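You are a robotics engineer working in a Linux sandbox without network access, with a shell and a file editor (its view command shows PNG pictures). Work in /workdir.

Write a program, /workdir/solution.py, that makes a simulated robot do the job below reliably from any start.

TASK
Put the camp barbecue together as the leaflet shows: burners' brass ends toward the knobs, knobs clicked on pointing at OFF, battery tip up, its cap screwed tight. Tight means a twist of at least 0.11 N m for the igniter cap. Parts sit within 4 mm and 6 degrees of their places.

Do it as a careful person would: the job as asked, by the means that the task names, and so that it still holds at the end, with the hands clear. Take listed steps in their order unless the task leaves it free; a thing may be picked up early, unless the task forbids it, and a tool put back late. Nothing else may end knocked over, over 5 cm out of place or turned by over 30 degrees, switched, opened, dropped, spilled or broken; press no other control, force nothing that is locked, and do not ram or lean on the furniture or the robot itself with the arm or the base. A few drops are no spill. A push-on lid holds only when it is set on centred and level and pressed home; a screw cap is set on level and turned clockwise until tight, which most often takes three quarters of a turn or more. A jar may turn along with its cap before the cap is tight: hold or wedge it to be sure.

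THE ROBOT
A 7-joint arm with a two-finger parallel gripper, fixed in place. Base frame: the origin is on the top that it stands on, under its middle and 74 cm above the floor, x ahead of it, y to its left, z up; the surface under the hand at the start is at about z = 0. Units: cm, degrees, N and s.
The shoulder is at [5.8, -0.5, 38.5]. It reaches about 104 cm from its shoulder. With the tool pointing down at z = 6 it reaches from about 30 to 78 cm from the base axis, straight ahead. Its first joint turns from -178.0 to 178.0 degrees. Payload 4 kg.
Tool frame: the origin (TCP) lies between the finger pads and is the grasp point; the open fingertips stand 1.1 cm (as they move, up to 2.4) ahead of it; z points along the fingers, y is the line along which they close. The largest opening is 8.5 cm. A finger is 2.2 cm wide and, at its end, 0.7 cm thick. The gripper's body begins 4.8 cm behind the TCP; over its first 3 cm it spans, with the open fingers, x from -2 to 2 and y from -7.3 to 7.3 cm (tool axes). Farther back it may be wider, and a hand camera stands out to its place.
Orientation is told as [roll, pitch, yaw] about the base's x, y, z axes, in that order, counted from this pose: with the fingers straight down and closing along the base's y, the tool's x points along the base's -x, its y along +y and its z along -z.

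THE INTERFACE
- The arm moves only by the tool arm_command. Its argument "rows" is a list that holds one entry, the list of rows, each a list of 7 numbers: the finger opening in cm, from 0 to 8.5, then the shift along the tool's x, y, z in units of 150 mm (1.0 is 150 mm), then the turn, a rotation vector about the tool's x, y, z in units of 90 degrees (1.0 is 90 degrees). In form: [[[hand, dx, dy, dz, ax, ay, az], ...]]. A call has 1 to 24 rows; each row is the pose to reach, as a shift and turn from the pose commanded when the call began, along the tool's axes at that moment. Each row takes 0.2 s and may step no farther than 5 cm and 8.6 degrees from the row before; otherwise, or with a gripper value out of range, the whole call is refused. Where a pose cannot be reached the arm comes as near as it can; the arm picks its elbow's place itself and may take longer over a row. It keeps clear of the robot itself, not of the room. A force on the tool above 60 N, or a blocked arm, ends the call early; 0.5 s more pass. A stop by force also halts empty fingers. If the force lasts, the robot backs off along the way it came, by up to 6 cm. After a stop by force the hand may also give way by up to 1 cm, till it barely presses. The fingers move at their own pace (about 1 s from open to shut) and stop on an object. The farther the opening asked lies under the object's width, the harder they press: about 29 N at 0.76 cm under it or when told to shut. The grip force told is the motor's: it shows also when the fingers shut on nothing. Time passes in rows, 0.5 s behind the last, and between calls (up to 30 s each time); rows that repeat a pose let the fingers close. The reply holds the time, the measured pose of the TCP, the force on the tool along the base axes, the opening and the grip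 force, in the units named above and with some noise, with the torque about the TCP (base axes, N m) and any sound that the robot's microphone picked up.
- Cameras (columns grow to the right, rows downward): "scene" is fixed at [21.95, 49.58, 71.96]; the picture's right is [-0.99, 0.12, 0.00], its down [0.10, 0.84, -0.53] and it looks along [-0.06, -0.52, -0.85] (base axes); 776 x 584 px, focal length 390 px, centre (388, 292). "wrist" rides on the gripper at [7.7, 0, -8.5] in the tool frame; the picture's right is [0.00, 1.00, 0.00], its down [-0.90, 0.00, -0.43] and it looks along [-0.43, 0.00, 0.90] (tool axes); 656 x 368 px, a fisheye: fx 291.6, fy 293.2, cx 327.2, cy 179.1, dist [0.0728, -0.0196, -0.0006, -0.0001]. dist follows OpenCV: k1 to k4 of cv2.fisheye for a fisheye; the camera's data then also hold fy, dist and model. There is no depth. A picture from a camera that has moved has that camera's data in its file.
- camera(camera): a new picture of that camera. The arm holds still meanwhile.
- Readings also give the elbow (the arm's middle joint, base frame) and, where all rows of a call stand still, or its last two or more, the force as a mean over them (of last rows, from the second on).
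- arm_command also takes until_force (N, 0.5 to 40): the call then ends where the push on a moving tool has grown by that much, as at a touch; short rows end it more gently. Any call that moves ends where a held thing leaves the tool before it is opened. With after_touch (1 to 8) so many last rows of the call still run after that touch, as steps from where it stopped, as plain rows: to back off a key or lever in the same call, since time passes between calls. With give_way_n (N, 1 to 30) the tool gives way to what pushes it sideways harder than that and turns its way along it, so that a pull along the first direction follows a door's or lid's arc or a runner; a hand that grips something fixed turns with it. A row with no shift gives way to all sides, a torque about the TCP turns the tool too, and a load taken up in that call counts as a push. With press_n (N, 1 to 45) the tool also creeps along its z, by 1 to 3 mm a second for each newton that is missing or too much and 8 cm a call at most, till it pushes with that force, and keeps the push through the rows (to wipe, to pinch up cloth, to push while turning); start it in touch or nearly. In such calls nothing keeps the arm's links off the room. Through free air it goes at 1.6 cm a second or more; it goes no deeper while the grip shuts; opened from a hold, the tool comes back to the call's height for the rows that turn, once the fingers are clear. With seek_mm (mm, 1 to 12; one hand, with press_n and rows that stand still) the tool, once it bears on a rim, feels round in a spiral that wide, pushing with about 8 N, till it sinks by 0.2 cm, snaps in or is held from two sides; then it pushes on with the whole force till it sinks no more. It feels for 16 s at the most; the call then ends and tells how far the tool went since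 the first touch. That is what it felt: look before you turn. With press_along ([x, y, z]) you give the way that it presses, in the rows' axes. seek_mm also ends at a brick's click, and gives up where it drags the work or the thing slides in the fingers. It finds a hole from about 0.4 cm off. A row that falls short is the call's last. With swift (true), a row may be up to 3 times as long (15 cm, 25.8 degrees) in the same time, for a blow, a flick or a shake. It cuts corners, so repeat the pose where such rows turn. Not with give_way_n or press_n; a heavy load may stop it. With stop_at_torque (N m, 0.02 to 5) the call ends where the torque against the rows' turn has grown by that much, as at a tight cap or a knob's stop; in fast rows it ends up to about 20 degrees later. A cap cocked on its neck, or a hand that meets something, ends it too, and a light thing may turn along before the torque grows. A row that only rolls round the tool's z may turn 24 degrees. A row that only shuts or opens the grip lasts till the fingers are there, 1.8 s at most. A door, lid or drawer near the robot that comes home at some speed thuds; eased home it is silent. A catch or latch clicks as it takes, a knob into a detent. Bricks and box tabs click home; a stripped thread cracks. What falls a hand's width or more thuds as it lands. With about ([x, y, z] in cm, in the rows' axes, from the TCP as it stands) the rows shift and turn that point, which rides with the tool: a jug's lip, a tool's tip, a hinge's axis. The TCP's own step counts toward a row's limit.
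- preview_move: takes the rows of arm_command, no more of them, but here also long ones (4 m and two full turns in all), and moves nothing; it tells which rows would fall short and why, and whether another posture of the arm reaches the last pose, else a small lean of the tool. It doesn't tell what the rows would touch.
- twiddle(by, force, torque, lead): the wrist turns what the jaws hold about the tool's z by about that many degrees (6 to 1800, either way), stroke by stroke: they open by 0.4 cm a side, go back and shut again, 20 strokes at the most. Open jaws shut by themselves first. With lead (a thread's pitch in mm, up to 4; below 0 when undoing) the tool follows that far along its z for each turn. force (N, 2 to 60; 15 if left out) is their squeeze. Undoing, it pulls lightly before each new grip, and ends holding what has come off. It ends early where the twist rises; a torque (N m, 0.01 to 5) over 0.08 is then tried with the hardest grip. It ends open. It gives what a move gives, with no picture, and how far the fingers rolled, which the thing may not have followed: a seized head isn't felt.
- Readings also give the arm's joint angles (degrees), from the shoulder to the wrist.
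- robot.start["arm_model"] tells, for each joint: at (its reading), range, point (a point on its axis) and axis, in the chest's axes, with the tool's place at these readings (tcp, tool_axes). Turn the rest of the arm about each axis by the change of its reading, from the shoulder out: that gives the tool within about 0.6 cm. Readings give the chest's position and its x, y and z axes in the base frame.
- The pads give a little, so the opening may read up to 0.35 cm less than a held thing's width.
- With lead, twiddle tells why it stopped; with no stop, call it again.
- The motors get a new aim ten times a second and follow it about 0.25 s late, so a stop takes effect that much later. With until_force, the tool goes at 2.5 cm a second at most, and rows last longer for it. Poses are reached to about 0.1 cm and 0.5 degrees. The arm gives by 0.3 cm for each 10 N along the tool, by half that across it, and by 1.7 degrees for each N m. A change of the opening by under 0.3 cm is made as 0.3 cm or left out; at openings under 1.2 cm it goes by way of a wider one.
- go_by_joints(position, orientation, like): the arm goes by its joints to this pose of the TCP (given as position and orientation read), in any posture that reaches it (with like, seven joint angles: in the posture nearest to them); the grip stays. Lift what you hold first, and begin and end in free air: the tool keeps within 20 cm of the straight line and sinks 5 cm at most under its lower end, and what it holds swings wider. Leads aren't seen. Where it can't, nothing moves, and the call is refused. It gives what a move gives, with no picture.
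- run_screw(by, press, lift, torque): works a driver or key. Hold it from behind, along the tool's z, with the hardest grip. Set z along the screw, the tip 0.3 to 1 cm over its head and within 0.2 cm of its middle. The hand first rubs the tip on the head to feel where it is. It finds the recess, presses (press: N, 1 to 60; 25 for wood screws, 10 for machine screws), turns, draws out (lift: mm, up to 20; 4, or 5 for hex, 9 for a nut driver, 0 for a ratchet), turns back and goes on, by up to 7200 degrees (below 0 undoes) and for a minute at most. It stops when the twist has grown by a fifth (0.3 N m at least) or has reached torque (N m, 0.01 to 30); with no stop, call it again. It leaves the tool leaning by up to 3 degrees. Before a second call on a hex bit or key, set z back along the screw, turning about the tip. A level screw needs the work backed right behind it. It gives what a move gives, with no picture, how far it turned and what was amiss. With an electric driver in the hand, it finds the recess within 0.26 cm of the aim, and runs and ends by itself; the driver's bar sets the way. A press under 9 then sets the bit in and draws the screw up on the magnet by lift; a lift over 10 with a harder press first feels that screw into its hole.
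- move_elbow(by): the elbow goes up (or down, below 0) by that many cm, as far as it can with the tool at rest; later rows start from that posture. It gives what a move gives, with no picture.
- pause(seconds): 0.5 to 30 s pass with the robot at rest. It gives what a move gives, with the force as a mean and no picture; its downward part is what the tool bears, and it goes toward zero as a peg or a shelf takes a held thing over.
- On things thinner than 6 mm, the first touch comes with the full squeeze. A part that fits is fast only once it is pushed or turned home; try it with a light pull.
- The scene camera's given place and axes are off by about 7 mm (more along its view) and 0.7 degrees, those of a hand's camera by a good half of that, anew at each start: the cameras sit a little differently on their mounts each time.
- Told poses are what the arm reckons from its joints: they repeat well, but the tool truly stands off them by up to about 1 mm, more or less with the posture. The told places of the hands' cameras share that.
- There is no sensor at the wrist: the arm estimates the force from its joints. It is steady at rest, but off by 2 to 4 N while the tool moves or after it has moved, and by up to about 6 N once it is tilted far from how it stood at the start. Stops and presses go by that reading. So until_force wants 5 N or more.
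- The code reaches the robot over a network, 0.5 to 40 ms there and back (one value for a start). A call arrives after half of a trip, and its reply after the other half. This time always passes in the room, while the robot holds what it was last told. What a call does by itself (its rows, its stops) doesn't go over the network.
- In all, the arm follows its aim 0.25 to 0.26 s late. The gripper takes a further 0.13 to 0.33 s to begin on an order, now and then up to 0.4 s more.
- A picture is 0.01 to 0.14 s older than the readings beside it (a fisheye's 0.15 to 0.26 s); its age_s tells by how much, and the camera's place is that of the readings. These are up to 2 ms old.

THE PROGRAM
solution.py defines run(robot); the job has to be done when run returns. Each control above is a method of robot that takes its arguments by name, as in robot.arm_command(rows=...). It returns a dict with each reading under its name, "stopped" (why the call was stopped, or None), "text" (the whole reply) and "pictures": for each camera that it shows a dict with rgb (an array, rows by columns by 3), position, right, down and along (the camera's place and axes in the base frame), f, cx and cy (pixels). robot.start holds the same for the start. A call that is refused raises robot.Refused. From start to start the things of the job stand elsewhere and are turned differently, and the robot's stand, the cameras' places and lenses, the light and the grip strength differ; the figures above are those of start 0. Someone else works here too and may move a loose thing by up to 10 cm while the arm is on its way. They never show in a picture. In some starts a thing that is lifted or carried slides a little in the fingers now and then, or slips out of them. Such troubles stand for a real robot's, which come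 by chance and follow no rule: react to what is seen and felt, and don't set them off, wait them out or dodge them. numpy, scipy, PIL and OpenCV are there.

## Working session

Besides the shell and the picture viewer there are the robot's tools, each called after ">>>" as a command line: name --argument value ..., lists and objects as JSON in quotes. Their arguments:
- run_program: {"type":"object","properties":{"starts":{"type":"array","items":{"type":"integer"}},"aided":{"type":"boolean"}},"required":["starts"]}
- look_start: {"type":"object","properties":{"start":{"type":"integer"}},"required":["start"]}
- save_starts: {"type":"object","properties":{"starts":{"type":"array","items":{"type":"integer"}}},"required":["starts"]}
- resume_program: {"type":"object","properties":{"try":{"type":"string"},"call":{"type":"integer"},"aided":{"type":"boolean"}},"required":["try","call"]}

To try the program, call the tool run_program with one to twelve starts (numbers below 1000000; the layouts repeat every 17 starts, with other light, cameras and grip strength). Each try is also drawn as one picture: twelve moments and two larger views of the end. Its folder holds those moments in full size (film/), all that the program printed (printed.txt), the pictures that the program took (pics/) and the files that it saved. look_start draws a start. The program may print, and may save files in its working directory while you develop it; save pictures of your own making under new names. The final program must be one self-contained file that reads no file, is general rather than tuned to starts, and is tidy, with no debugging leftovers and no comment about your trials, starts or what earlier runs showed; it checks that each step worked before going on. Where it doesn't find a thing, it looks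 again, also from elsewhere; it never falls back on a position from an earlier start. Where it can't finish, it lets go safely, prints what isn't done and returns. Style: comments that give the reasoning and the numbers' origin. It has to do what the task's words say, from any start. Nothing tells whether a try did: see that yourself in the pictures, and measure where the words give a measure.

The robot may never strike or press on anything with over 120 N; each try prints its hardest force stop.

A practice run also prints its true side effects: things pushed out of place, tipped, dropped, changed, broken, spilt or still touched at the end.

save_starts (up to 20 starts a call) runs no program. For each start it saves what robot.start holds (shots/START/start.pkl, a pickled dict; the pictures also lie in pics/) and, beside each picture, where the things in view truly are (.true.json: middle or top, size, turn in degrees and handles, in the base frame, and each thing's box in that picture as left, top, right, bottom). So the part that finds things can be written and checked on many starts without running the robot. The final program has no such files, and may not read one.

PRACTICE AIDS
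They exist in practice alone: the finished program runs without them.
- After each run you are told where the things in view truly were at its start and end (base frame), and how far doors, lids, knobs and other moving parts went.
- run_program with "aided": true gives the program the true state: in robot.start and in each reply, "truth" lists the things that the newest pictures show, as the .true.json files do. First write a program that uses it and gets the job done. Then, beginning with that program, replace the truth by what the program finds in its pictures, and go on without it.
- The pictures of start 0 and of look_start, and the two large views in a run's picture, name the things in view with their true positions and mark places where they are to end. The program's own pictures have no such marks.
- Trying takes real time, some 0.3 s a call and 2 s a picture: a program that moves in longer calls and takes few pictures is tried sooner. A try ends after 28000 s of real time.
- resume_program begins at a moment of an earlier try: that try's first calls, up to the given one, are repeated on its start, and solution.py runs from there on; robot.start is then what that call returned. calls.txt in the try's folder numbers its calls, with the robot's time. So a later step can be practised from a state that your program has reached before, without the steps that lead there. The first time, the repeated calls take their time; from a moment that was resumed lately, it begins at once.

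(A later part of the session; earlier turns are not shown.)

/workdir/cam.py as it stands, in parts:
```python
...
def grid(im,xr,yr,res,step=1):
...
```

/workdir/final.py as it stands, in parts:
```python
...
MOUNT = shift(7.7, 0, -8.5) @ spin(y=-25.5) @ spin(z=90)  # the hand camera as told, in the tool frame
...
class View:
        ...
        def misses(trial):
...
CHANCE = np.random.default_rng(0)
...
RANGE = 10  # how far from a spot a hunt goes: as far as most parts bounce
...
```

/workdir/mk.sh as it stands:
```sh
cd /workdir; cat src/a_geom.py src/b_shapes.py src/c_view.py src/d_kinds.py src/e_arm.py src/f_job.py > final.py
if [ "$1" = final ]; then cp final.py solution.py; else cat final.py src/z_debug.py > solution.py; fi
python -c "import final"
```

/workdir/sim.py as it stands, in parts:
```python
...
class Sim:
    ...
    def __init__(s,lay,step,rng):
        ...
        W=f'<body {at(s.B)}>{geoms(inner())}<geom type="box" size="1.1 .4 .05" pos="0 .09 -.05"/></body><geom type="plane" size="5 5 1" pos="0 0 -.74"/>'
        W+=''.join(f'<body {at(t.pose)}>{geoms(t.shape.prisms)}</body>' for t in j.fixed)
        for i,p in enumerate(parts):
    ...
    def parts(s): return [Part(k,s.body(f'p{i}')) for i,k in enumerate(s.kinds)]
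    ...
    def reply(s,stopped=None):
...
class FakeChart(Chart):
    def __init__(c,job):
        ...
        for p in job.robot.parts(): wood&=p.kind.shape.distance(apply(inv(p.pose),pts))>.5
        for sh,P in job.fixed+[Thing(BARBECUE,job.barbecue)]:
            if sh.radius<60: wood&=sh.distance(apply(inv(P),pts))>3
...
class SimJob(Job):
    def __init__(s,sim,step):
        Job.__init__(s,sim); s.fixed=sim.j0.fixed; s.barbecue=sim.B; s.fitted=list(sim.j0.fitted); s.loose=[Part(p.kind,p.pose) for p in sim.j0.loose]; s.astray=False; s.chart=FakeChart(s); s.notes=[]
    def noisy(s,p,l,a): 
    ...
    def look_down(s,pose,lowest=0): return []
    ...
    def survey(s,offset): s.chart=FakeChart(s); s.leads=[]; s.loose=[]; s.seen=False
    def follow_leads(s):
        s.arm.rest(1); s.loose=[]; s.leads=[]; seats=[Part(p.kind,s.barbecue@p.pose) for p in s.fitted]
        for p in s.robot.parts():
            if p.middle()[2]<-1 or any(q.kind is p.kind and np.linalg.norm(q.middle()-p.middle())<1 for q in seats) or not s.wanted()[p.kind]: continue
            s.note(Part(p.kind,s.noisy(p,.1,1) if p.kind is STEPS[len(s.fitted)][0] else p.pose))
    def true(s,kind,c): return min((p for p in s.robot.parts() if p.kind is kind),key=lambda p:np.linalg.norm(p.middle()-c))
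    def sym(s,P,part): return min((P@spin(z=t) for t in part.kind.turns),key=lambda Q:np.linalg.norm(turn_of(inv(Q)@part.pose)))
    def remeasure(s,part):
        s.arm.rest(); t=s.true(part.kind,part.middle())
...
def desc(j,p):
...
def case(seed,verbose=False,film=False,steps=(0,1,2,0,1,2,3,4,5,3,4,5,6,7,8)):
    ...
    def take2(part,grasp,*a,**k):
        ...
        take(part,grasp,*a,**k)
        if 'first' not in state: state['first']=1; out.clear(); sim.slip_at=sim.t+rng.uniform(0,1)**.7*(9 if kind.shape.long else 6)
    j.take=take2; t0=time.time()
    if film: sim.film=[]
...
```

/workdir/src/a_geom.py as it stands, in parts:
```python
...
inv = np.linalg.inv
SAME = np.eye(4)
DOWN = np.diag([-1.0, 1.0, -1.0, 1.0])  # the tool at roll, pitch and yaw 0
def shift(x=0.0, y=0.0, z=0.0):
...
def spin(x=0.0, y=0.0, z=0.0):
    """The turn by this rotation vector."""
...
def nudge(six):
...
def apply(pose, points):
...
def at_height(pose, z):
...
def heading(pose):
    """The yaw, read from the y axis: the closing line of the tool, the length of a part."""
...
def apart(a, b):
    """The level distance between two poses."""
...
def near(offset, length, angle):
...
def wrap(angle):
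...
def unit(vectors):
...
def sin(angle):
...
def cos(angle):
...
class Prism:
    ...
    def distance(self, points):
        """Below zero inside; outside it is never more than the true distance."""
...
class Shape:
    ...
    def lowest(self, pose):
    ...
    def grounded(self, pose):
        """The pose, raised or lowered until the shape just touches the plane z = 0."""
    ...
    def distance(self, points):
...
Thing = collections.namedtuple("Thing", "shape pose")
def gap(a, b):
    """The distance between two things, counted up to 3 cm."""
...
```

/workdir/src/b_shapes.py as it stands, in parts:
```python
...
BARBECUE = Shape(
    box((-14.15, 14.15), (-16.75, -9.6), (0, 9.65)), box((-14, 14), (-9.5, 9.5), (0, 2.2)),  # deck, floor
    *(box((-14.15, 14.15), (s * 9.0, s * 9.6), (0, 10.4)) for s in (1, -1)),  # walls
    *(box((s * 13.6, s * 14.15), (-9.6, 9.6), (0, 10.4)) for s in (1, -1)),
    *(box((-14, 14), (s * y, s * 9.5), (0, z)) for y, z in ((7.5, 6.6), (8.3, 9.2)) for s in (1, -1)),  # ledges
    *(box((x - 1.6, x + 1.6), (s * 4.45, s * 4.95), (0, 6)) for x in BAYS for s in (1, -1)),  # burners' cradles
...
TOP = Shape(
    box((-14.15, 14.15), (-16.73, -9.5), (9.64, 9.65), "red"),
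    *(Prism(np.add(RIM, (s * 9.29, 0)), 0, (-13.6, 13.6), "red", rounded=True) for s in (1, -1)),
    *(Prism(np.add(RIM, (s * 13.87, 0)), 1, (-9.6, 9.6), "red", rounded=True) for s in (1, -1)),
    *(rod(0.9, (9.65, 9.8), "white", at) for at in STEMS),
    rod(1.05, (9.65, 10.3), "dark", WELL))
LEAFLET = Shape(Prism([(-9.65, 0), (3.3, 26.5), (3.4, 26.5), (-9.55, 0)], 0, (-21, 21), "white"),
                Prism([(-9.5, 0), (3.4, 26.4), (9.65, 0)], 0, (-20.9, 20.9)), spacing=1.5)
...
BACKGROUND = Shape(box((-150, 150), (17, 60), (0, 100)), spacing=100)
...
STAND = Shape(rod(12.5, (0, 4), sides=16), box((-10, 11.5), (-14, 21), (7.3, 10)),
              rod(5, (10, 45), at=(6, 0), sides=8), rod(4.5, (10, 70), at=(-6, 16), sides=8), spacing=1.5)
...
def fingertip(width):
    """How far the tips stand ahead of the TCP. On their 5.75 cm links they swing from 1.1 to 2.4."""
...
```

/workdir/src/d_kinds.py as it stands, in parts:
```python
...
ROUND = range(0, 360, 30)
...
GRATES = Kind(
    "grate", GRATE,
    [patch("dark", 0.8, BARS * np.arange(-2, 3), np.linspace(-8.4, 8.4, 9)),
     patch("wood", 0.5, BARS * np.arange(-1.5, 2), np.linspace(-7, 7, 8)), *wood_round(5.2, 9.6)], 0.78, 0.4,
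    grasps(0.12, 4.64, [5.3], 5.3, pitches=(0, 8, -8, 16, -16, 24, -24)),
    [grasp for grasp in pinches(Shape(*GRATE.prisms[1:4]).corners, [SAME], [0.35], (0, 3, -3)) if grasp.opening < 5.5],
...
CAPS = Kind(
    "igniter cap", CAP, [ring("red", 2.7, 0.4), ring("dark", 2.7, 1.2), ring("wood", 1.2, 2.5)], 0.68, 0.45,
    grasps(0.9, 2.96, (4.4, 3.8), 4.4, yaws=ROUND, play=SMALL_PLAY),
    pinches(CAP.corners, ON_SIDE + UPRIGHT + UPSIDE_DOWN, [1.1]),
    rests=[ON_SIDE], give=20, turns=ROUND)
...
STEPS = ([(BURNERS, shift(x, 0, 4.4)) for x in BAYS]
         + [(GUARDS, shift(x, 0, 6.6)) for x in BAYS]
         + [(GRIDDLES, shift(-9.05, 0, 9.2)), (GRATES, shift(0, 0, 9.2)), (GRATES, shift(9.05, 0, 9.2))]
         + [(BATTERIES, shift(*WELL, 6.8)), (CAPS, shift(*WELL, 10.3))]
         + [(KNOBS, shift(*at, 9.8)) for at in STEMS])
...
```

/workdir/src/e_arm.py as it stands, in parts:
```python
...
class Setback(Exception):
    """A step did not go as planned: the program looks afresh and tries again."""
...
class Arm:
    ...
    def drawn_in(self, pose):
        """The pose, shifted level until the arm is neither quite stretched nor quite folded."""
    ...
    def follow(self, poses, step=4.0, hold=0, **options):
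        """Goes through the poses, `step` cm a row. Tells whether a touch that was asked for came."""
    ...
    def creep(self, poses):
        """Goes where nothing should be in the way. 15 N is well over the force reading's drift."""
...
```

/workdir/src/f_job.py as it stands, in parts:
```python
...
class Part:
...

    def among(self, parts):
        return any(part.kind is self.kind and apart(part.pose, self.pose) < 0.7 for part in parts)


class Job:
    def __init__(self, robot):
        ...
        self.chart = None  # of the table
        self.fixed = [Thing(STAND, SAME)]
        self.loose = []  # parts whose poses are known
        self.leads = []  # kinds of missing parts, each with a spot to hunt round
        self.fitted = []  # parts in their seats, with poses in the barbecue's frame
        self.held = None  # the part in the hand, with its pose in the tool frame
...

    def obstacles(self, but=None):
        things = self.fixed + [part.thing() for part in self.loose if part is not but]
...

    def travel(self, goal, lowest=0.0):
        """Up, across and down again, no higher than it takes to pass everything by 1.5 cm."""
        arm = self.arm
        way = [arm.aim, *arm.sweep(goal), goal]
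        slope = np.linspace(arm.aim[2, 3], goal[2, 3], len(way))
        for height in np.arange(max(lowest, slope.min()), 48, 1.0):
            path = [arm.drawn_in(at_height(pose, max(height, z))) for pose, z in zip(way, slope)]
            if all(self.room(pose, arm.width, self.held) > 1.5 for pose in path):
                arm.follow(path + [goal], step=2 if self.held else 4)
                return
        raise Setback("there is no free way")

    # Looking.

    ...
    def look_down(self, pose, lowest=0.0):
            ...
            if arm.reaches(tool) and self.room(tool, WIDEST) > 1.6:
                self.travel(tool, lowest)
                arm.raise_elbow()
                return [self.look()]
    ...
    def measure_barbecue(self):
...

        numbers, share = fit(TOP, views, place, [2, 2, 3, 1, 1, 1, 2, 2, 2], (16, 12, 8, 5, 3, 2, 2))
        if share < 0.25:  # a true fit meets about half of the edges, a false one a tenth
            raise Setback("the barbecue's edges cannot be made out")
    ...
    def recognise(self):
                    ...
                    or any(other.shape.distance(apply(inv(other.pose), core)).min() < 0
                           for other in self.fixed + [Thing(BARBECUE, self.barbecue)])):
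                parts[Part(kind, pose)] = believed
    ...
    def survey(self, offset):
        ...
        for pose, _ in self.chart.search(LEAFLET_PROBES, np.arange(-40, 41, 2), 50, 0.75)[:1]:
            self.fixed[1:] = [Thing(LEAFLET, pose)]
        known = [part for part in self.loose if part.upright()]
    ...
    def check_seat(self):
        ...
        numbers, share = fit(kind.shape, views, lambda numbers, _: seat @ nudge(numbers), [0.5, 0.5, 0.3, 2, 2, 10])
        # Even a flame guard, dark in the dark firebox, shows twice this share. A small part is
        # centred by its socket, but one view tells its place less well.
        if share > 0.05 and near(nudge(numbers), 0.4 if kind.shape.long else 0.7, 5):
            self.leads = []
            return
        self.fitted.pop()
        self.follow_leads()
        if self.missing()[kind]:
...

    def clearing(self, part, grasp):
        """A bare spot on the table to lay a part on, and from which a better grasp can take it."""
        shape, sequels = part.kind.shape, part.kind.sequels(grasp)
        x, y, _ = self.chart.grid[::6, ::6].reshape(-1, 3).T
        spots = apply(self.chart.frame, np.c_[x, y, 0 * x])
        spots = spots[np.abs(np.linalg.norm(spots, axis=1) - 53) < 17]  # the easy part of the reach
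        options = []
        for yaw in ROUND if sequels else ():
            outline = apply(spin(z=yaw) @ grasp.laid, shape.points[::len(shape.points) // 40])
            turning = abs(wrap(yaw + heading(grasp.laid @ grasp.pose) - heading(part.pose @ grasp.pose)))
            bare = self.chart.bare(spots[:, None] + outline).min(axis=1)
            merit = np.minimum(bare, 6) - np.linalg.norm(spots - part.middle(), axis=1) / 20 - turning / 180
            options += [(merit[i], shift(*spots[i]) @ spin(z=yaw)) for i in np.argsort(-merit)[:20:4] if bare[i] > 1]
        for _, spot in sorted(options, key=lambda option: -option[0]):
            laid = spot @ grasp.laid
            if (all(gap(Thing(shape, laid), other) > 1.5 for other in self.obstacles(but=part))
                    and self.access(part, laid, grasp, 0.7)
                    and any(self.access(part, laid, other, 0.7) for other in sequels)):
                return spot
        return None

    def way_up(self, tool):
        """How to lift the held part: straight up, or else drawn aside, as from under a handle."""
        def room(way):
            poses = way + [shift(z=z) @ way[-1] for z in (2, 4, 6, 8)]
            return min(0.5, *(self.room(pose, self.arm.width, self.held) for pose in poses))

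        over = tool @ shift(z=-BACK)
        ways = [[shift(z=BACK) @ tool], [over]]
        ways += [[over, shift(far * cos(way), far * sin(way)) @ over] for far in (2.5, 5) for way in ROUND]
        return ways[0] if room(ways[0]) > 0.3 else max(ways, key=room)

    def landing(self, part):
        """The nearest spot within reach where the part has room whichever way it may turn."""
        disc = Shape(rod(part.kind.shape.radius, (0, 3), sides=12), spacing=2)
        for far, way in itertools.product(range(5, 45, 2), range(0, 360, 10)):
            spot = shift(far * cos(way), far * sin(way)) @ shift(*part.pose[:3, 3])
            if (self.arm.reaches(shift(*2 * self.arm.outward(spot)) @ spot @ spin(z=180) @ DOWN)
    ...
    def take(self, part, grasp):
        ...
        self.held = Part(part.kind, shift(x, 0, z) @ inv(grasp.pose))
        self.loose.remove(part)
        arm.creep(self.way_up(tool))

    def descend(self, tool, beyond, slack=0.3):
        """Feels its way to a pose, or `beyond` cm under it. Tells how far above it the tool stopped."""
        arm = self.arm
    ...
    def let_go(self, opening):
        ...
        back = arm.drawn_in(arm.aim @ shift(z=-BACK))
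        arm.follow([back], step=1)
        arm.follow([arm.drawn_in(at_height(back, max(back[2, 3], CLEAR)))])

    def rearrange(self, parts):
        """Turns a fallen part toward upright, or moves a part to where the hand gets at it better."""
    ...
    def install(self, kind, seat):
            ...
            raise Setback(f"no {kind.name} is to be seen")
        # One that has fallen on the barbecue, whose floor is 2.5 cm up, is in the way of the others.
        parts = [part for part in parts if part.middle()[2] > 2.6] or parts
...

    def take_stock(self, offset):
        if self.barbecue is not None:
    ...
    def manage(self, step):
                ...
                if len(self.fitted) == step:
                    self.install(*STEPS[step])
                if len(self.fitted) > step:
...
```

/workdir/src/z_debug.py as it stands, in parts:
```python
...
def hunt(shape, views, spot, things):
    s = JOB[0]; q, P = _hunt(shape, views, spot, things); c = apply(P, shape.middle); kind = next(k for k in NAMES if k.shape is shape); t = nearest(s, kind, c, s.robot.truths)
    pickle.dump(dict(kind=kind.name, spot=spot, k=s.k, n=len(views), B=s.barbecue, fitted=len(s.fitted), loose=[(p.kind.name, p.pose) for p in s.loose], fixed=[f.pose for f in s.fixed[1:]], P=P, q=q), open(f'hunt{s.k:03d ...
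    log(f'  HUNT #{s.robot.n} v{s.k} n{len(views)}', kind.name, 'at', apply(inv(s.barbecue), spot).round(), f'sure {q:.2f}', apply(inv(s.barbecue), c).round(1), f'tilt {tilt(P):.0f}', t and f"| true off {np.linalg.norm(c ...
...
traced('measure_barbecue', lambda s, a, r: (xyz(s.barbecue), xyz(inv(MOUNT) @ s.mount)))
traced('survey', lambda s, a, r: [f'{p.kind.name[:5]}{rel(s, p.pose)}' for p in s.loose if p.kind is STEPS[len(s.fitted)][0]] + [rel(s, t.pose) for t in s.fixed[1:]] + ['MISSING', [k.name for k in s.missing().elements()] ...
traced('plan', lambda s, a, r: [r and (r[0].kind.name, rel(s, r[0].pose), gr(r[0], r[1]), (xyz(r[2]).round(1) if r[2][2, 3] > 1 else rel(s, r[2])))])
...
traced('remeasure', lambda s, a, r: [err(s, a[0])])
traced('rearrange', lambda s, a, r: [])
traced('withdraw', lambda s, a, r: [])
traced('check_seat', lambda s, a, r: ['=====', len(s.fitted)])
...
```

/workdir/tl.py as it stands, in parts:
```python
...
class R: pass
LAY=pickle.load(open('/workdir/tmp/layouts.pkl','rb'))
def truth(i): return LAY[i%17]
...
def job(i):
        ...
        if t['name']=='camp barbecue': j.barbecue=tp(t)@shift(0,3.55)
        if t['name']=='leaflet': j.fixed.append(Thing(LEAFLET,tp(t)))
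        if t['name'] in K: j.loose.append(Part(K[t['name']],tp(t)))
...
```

```bash
cd /workdir; cat > ed.py <<'E'
import re
def sub(p,a,b,n=1):
    p='/workdir/'+p; s=open(p).read(); assert a in s,(p,a); open(p,'w').write(s.replace(a,b,n))
def meth(name,new,p='src/f_job.py'):
    """replace a whole method"""
    p='/workdir/'+p; s=open(p).read(); m=re.search(r'^    def '+name+r'\(.*?(?=^    def |^    # |^    @|^\n\n|\Z)',s,re.S|re.M); assert m,name
    tail='' if not m.group(0).endswith('\n\n') or not new else '\n'
    open(p,'w').write(s[:m.start()]+(new.strip('\n')+'\n'+tail if new else '')+s[m.end():])
E
python - <<'E'
from ed import *
F='src/f_job.py'
sub(F,'''        self.fixed = [Thing(STAND, SAME)]
        self.loose = []  # parts whose poses are known
        self.leads = []  # kinds of missing parts, each with a spot to hunt round
''','''        self.leaflet = []
        self.loose = []  # parts whose poses are known
        self.lost = []  # where the parts were last that the present step misses
        self.leads = []  # where the chart shows something like them
''')
meth('wanted','''
    def step(self):
        """The kind of part that comes next, and its seat."""
        return STEPS[min(len(self.fitted), len(STEPS) - 1)]

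    def wanted(self):
        return collections.Counter(kind for kind, _ in STEPS[len(self.fitted):])
''')
meth('obstacles','''
    def furniture(self):
        things = [Thing(STAND, SAME), *self.leaflet]
        if self.barbecue is not None:  # it stands square on the table
            things += [Thing(BARBECUE, self.barbecue), Thing(BACKGROUND, spin(z=heading(self.barbecue)))]
        return things

    def obstacles(self, but=None):
        fitted = [part.thing(self.barbecue) for part in self.fitted if self.barbecue is not None]
        return self.furniture() + fitted + [part.thing() for part in self.loose if part is not but]
''')
meth('travel','''
    def travel(self, goal, lowest=0.0):
        """Up, across and down again, no higher than it takes to pass everything, by 1.5 cm if it can."""
        arm = self.arm
        way = [arm.aim, *arm.sweep(goal), goal]
        slope = np.linspace(arm.aim[2, 3], goal[2, 3], len(way))
        for margin, height in itertools.product((1.5, 0.3), np.arange(max(lowest, slope.min()), 48, 1.0)):
            path = [arm.drawn_in(at_height(pose, max(height, z))) for pose, z in zip(way, slope)]
            if all(self.room(pose, arm.width, self.held) > margin for pose in path):
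                arm.follow(path + [goal], step=2 if self.held else 4)
                return
        raise Setback("there is no free way")
''')
sub(F,'''                self.travel(tool, lowest)
''','''                with contextlib.suppress(FellShort):  # a view from near there is as good
                    self.travel(tool, lowest)
''')
sub(F,'''        numbers, share = fit(TOP, views, place, [2, 2, 3, 1, 1, 1, 2, 2, 2], (16, 12, 8, 5, 3, 2, 2))
''','''        # The camera does not move on its mount, and the empty barbecue shows the most edges.
        play = np.array([1, 1, 1, 2, 2, 2]) * (1 if self.mount is MOUNT else 0.001)
        numbers, share = fit(TOP, views, place, [2, 2, 3, *play], (16, 12, 8, 5, 3, 2, 2))
''')
sub(F,'''for other in self.fixed + [Thing(BARBECUE, self.barbecue)])''','''for other in self.furniture())''')
s=open(F).read(); a=s.index('            self.fixed[1:] = '); b=s.index('    def remeasure')
s=s[:a]+'''            self.leaflet = [Thing(LEAFLET, pose)]
        kind, _ = self.step()
        before = [part for part in self.loose if part.kind is kind]
        upright = [part for part in before if part.upright()]
        self.loose, self.leads = [], []
        for part, believed in self.recognise().items():
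            # From afar, a part that has fallen over may pass for an upright one.
            if part.kind is kind and (self.lost or upright != before):
                believed = believed and part.among(upright)
            if believed and self.missing()[part.kind]:
                self.loose.append(part)
            elif part.kind is kind:
                self.leads.append(part.middle())
        for part in before:
            if not (part.upright() and part.among(self.loose)):
                self.lose(part)

    def lose(self, part):
        """Notes the spot under a part, half-way up the tallest place that it may come to lie in."""
        self.lost.append(np.minimum(part.middle(), [np.inf, np.inf, 7.5]))

    def search(self):
        """Hunts for the parts that the step misses. A find counts once the views are centred on it."""
        def farness(spot):
            return min((np.linalg.norm(spot - other) for other in self.lost), default=0)

        kind, _ = self.step()
        leads = sorted(self.leads, key=farness)
        spots = [spot for spot in leads if farness(spot) < RANGE] + self.lost[::-1] + leads
        spots += [spot + 1.4 * RANGE * np.array([cos(way), sin(way), 0]) for spot in self.lost[-1:] for way in ROUND[::2]]
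        visited, doubtful = [], {}
        while spots and self.missing()[kind]:
            spot = spots.pop(0)
            if any(np.linalg.norm(spot - other) < 3 for other in visited):
                continue
            visited.append(spot)
            sureness, part = self.examine(kind, spot)
            if sureness < 0.6 * kind.sure:
                continue
            if np.linalg.norm(part.middle() - spot) > 4:
                spots.insert(0, part.middle())
            elif sureness > kind.sure:
                self.note(part)
            else:
                doubtful[part] = sureness
        if doubtful and self.missing()[kind]:  # the fingers will tell whether it is there
            self.note(max(doubtful, key=doubtful.get))
        if not self.missing()[kind]:
            self.lost = []
        self.leads = []

    def examine(self, kind, spot):
        """The best find of a part in views from four sides of a spot, and how sure it is."""
        # The hand stays over the stretch of the table that it surveys, and in front of the robot.
        table = spin(z=heading(self.barbecue))
        x, y, z = np.clip(apply(inv(table), spot), (-95, -62, 3), (30, -12, 12))
        above = table @ shift(x, y, z + 15) @ spin(z=CHANCE.uniform(10, 35))
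        views = [view for yaw in range(0, 360, 90)  # set off sideways, so that the fingers hide little
                 for view in self.look_down(above @ spin(z=yaw) @ shift(y=6), CLEAR)]
        sureness, pose = hunt(kind.shape, views, spot, self.obstacles()) if views[1:] else (0, SAME)
        return sureness, Part(kind, pose)

    def note(self, part):
        """Notes a part that was hunted for. A long one may have fallen right into its seat."""
        kind, seat = self.step()
        offsets = (inv(self.barbecue @ seat @ spin(z=turn)) @ part.pose for turn in kind.turns)
        if kind.shape.long and any(near(offset, 0.35, 3) for offset in offsets):
            self.fitted.append(Part(kind, seat))
            return
        if kind.shape.lowest(part.pose) < 0.6:  # height is what the views tell least well
            part.pose = kind.shape.grounded(part.pose)
        if part.upright():
            part.pose = shift(*part.pose[:2, 3]) @ spin(z=heading(part.pose))
        self.loose.append(part)

'''+s[b:]
open(F,'w').write(s)
sub(F,'''        if share > 0.05 and near(nudge(numbers), 0.4 if kind.shape.long else 0.7, 5):
            self.leads = []
            return
        self.fitted.pop()
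        self.follow_leads()''','''        least, off = (0.05, 0.4) if kind.shape.long else (0.15, 0.7)
        if share > least and near(nudge(numbers), off, 5):
            self.lost = []
            return
        self.fitted.pop()
        self.search()''')
sub(F,'''        # Even a flame guard, dark in the dark firebox, shows twice this share. A small part is
''','''        # Even a flame guard, dark in the dark firebox, shows twice the least share. A small part is
''')
sub(F,'self.follow_leads()','self.search()',9)
meth('clearing','''
    def clearing(self, part, grasp):
        """A bare spot on the table to lay a part on, and from which a better grasp can take it."""
        shape, sequels = part.kind.shape, part.kind.sequels(grasp)
        spots = apply(self.chart.frame, self.chart.grid[::6, ::6].reshape(-1, 3))
        # The arm leans the tool most freely at the middle of its reach.
        remote = np.abs(np.linalg.norm(spots, axis=1) - 50) / 4 + np.linalg.norm(spots - self.barbecue[:3, 3], axis=1) / 15
        options = []
        for yaw in ROUND if sequels else ():
            outline = apply(spin(z=yaw) @ grasp.laid, shape.points[::len(shape.points) // 40])
            turning = abs(wrap(yaw + heading(grasp.laid @ grasp.pose) - heading(part.pose @ grasp.pose)))
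            bare = self.chart.bare(spots[:, None] + outline).min(axis=1)
            merit = np.where(bare > 1, np.minimum(bare, 6) - remote - turning / 180, -np.inf)
            while merit.max() > -8 and sum(option[1] == yaw for option in options) < 5:
                options.append((merit.max(), yaw, spots[merit.argmax()]))
                merit[np.linalg.norm(spots - spots[merit.argmax()], axis=1) < 5] = -np.inf
        for _, yaw, point in sorted(options, key=lambda option: -option[0]):
            laid = shift(*point) @ spin(z=yaw) @ grasp.laid
            if (all(gap(Thing(shape, laid), other) > 1.5 for other in self.obstacles(but=part))
                    and self.access(part, laid, grasp, 0.7)
                    and any(self.access(part, laid, other, 0.7) for other in sequels)):
                return shift(*point) @ spin(z=yaw)
        return None
''')
meth('way_up','''
    def way_up(self, tool):
        """How to lift the held part: straight up, or first drawn aside, as from under a handle."""
        def tightness(leg):
            poses = [shift(*leg * share) @ tool for share in (0.3, 0.6, 1)]
            poses += [shift(z=z) @ poses[-1] for z in (1, 2.5, 4, 6, 8)]
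            return sum(max(0.25 - self.room(pose, self.arm.width, self.held), 0) for pose in poses)

        leg = np.array([0, 0, 1.0])
        if tightness(leg) > 0:
            along = (tool @ self.held.pose)[:3, 1]
            ways = [along, -along, -tool[:3, 2], *((cos(way), sin(way), rise) for way in ROUND for rise in (0.1, 0.7))]
            legs = [leg] + [far * unit(np.array(way)) for way in ways for far in (2.5, 5)]
            leg = min(legs, key=lambda leg: tightness(leg) + np.linalg.norm(leg[:2]) / 8)
        return [shift(*leg) @ tool, shift(*leg) @ shift(z=BACK - 1) @ tool]
''')
meth('holds','''
    def tug(self, parts):
        """Where the fingers have no room, their tips press on a part and draw it to where there is more."""
        arm, options = self.arm, []
        for part, y, yaw in itertools.product(parts, (0, 5, -5), (90, -90)):
            shape, others = part.kind.shape, self.obstacles(but=part)
            points = apply(part.pose, shape.points[np.abs(shape.points[:, 1] - y * shape.long) < 1.5])
            top = points[points[:, 2] > points[:, 2].max() - 0.1].mean(axis=0)
            tool = shift(*top) @ spin(z=heading(part.pose) + yaw) @ DOWN @ shift(z=-fingertip(STRADDLE))
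            for way in ROUND if self.reaches(tool) else ():
                move = shift(2.5 * cos(way), 2.5 * sin(way))
                if ((part.on_barbecue() or self.chart.bare(apply(move @ move, top)) > 1)  # not off the table
                        and all(self.room(pose, STRADDLE, but=part) > 0.2 for pose in (tool, move @ tool))):
                    clear = np.min([other.shape.distance(apply(inv(other.pose) @ move, points)) for other in others], axis=0)
                    options.append((np.minimum(clear, 3).mean() - abs(y) / 20 + CHANCE.uniform(0, 0.5), tool, move))
        if not options:
            raise Setback(f"there is no room for the fingers at the {parts[0].kind.name}")
        _, tool, move = max(options, key=lambda option: option[0])
        arm.grip(STRADDLE)
        self.travel(shift(z=8) @ tool)
        self.descend(tool, 1, slack=2)
        arm.follow([shift(z=-0.2) @ move @ arm.aim], step=0.5, until_force=20)  # 0.2 cm of give are 7 N
        self.astray = True

    def holds(self):
        slack = 0.17 + 0.05 * self.grasp.width  # the pads give, and a thin thing may sit askew
        return (self.grasp.width - slack if self.grasp.firm else 0.1) < self.arm.width < self.grasp.width + slack
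''')
sub(F,'''        self.loose.remove(part)
        arm.creep(self.way_up(tool))
''','''        self.loose.remove(part)

    def lift(self):
        self.arm.creep(self.way_up(self.arm.aim))
''')
meth('rearrange','''
    def rearrange(self, part, grasp, spot):
        """Turns a fallen part toward upright, or moves a part to where the hand gets at it better."""
        self.take(part, grasp)
        self.lift()
        tool = spot @ grasp.laid @ inv(self.held.pose)
        self.travel(shift(z=BACK) @ tool)
        self.descend(tool, 0.1)
        self.let_go(grasp.release)
        self.search()
''')
sub(F,'''        arm.follow([back], step=1)
        arm.follow([arm.drawn_in(at_height(back, max(back[2, 3], CLEAR)))])
''','''        with contextlib.suppress(FellShort):
            arm.follow([back], step=1)
        with contextlib.suppress(FellShort):
            arm.follow([arm.drawn_in(at_height(back, max(back[2, 3], CLEAR)))])
''')
s=open(F).read(); a=s.index('        # One that has fallen on the barbecue'); b=s.index('    def take_stock')
s=s[:a]+'''        parts = [part for part in parts if part.on_barbecue()] or parts  # it is in the others' way
        if plan := self.plan(parts, kind.grasps, functools.partial(self.seating, seat)):
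            part, grasp, place = plan
            self.take(part, grasp)
            if kind is not CAPS or apart(part.pose, self.barbecue @ seat) > 0.4:  # else its thread has caught
                self.lift()
                self.lower(place)
            if kind is CAPS:
                self.screw_tight()
            self.fitted.append(Part(kind, seat))
            self.let_go(grasp.release)
        elif kind is GRATES and parts[0].upright() and apart(parts[0].pose, SAME) > 70:
            self.drag(parts[0])
        elif plan := self.plan(parts, kind.rescues, self.clearing):
            self.rearrange(*plan)
        else:
            self.tug(parts)

'''+s[b:]
open(F,'w').write(s)
sub(F,'''    def among(self''','''    def on_barbecue(self):
        return self.middle()[2] > 2.6  # on the table, no part's middle is as high

    def among(self''')
sub(F,'''ROOMY = ''','''STRADDLE = 1.3  # fingertips this far apart sit on both slopes of a burner's or a flame guard's back
ROOMY = ''')
sub(F,'self.install(*STEPS[step])','self.install(*self.step())')
# dev tools
sub('tl.py',"j.fixed.append(Thing(LEAFLET,tp(t)))","j.leaflet=[Thing(LEAFLET,tp(t))]")
sub('sim.py',"for t in j.fixed)","for t in j.furniture()[:1]+j.leaflet)")
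sub('sim.py',"job.fixed+[Thing(BARBECUE,job.barbecue)]","job.furniture()")
sub('sim.py',"s.fixed=sim.j0.fixed","s.leaflet=sim.j0.leaflet")
sub('sim.py',"follow_leads","search",9)
sub('sim.py',"s.loose=[]; s.leads=[]; seats","s.loose=[]; s.lost=[]; seats")
sub('sim.py',"s.note(Part(p.kind,s.noisy(p,.1,1) if p.kind is STEPS[len(s.fitted)][0] else p.pose))","s.note(Part(p.kind,s.noisy(p,.1,1))) if p.kind is s.step()[0] else s.loose.append(p)")
sub('sim.py',"    j.take=take2;","    tug=j.tug; j.tug=lambda ps:(out.append('TUG'+''.join('{'+desc(j,p)+'}' for p in ps)),tug(ps))\n    j.take=take2;")
sub('sim.py',"sim.slip_at=sim.t+rng.uniform(0,1)**.7*(9 if kind.shape.long else 6)","sim.slip_at=sim.t+rng.uniform(0,1)**.7*(9 if kind.shape.long else 6)")
sub('src/z_debug.py',"fixed=[f.pose for f in s.fixed[1:]]","fixed=[f.pose for f in s.leaflet]")
sub('src/z_debug.py',"for t in s.fixed[1:]]","for t in s.leaflet]")
sub('src/z_debug.py',"[(n, apply(inv(s.barbecue), c).round()[:2].tolist()) for n, k, c in s.leads if s.missing()[k] and n < 3]","[apply(inv(s.barbecue), c).round()[:2].astype(int).tolist() for c in s.lost + s.leads if s.missing()[s.step()[0]]]")
sub('src/z_debug.py',"traced('rearrange', lambda s, a, r: [])","traced('rearrange', lambda s, a, r: [])\ntraced('tug', lambda s, a, r: [s.arm.reply['wrist_force']])")
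E
sh mk.sh; export OMP_NUM_THREADS=1; (time python t.py 0 1 2 3 4 5 6 7 8) 2>&1 | grep -v '^$\|user\|sys' & NT=8 timeout 500 python sim.py '[0,30,24,33,45,75,9]' 2>&1 | cut -c1-700; wait
```

```text
0 burr6 bur burr6 fla fla fla gri grap8 GRA-[-33.  -2.]19 batp15 ign kno kno kno 2
1 burr6(0.8) bur(0.7) burr6 fla fla fla grip8(0.7) GRA--[-25. -16.]11 GRA-[-26. -14.]25 bat(0.8) ign kno kno kno 2
2 burr6(0.6) bur(0.3) burr6 fla fla fla gri GRA--[-29. -10.]9 GRA-[-34.   2.]23 batp37 ign(0.7) kno kno kno 2
3 burr6 bur burp30r9 fla fla fla gri grap24(0.1) grap24 batp30 ign kno kno kno 2
4 burr6 bur burr6 fla fla fla gri grap8 GRA-[-35.  -5.]23 bat ign kno knop12 knop24 1
5 burr6 bur burr6 fla fla flap15 gri gra GRA-[-37. -11.]21 batp44(0.2) ign kno kno kno 2
6 burr6 bur burr6 fla fla fla gri grap8 GRA-[-30. -14.]23 batp15 ign kno kno knop12B 2
7 burr6 bur burr6 fla fla(0.7) fla gri GRA--[-27. -15.]11 GRA-[-31.  -9.]21 batp15 ign kno kno knop12 1
8 burr6 bur burp15r6(0.7) fla fla fla gri grap16 GRA-[-38.  -8.]17 bat ign kno kno knop12 2
real	0m17.790s
0 step 0 GOOD peak6 cpu7 !the held thing left the tool [[ 31.9 -19.4   0.8] yaw-7 pitch0 roll-0] w2.2 y0 lean0 rest0
30 step 0 GOOD peak7 cpu5 !the held thing left the tool [[ 21.6 -15.1   0.9] yaw10 pitch-1 roll4] w2.2 y0 lean4 rest0
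24 step 3 GOOD peak6 cpu9 !the held thing left the tool [[ 11.1 -19.    8.6] yaw-0 pitch50 roll-1] w4.4 y0 lean35 rest0
33 step 0 GOOD peak6 cpu9 !slipped [[-9.3 -5.   7.8] yaw-8 pitch-43 roll-8] w2.2 y-2 lean28 rest0 [[ 25.4 -20.7   0.9] yaw0 pitch1 roll-4] w2.2 y0 lean4 rest0
45 step 0 GOOD peak6 cpu7 !slipped [[-9.3 -5.   7.7] yaw-9 pitch-43 roll-7] w2.2 y-2 lean29 rest0
```

```bash
cd /workdir && ls && wc -l src/*.py && cat mk.sh sb.sh
```

```text
base.py
c2.py
cam.py
dev.py
dr.py
ed.py
final.py
h.py
hunt.py
lg.sh
lr.sh
mk.sh
old
ov.py
pics
runs
sb.sh
shots
sim.py
solution.py
src
start0
t.py
t2.py
t3.py
tl.py
tmp
tune.py
vp.py
   214 src/a_geom.py
    79 src/b_shapes.py
   362 src/c_view.py
   181 src/d_kinds.py
   147 src/e_arm.py
   657 src/f_job.py
   101 src/m0.py
    50 src/x_collect.py
    33 src/x_drop.py
    23 src/x_survey.py
    91 src/z_debug.py
  1938 total
cd /workdir; cat src/a_geom.py src/b_shapes.py src/c_view.py src/d_kinds.py src/e_arm.py src/f_job.py > final.py
if [ "$1" = final ]; then cp final.py solution.py; else cat final.py src/z_debug.py > solution.py; fi
python -c "import final" 
# batch in the stand-in: sh sb.sh from to
export OMP_NUM_THREADS=1 OPENBLAS_NUM_THREADS=1
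python sim.py "list($1)[0::2]" > tmp/s0.txt 2>&1 &
python sim.py "list($1)[1::2]" > tmp/s1.txt 2>&1; wait
cat tmp/s0.txt tmp/s1.txt | sed -e 's/!the held thing left the tool/!lost/g' -e 's/!there is no room for the fingers at the [a-z]*\( guard\)\?/!noroom/g' -e 's/  */ /g' -e 's/\[ /[/g' | sort -n > tmp/s.txt
awk '{print $4}' tmp/s.txt | sort | uniq -c | tr '\n' ' '
```

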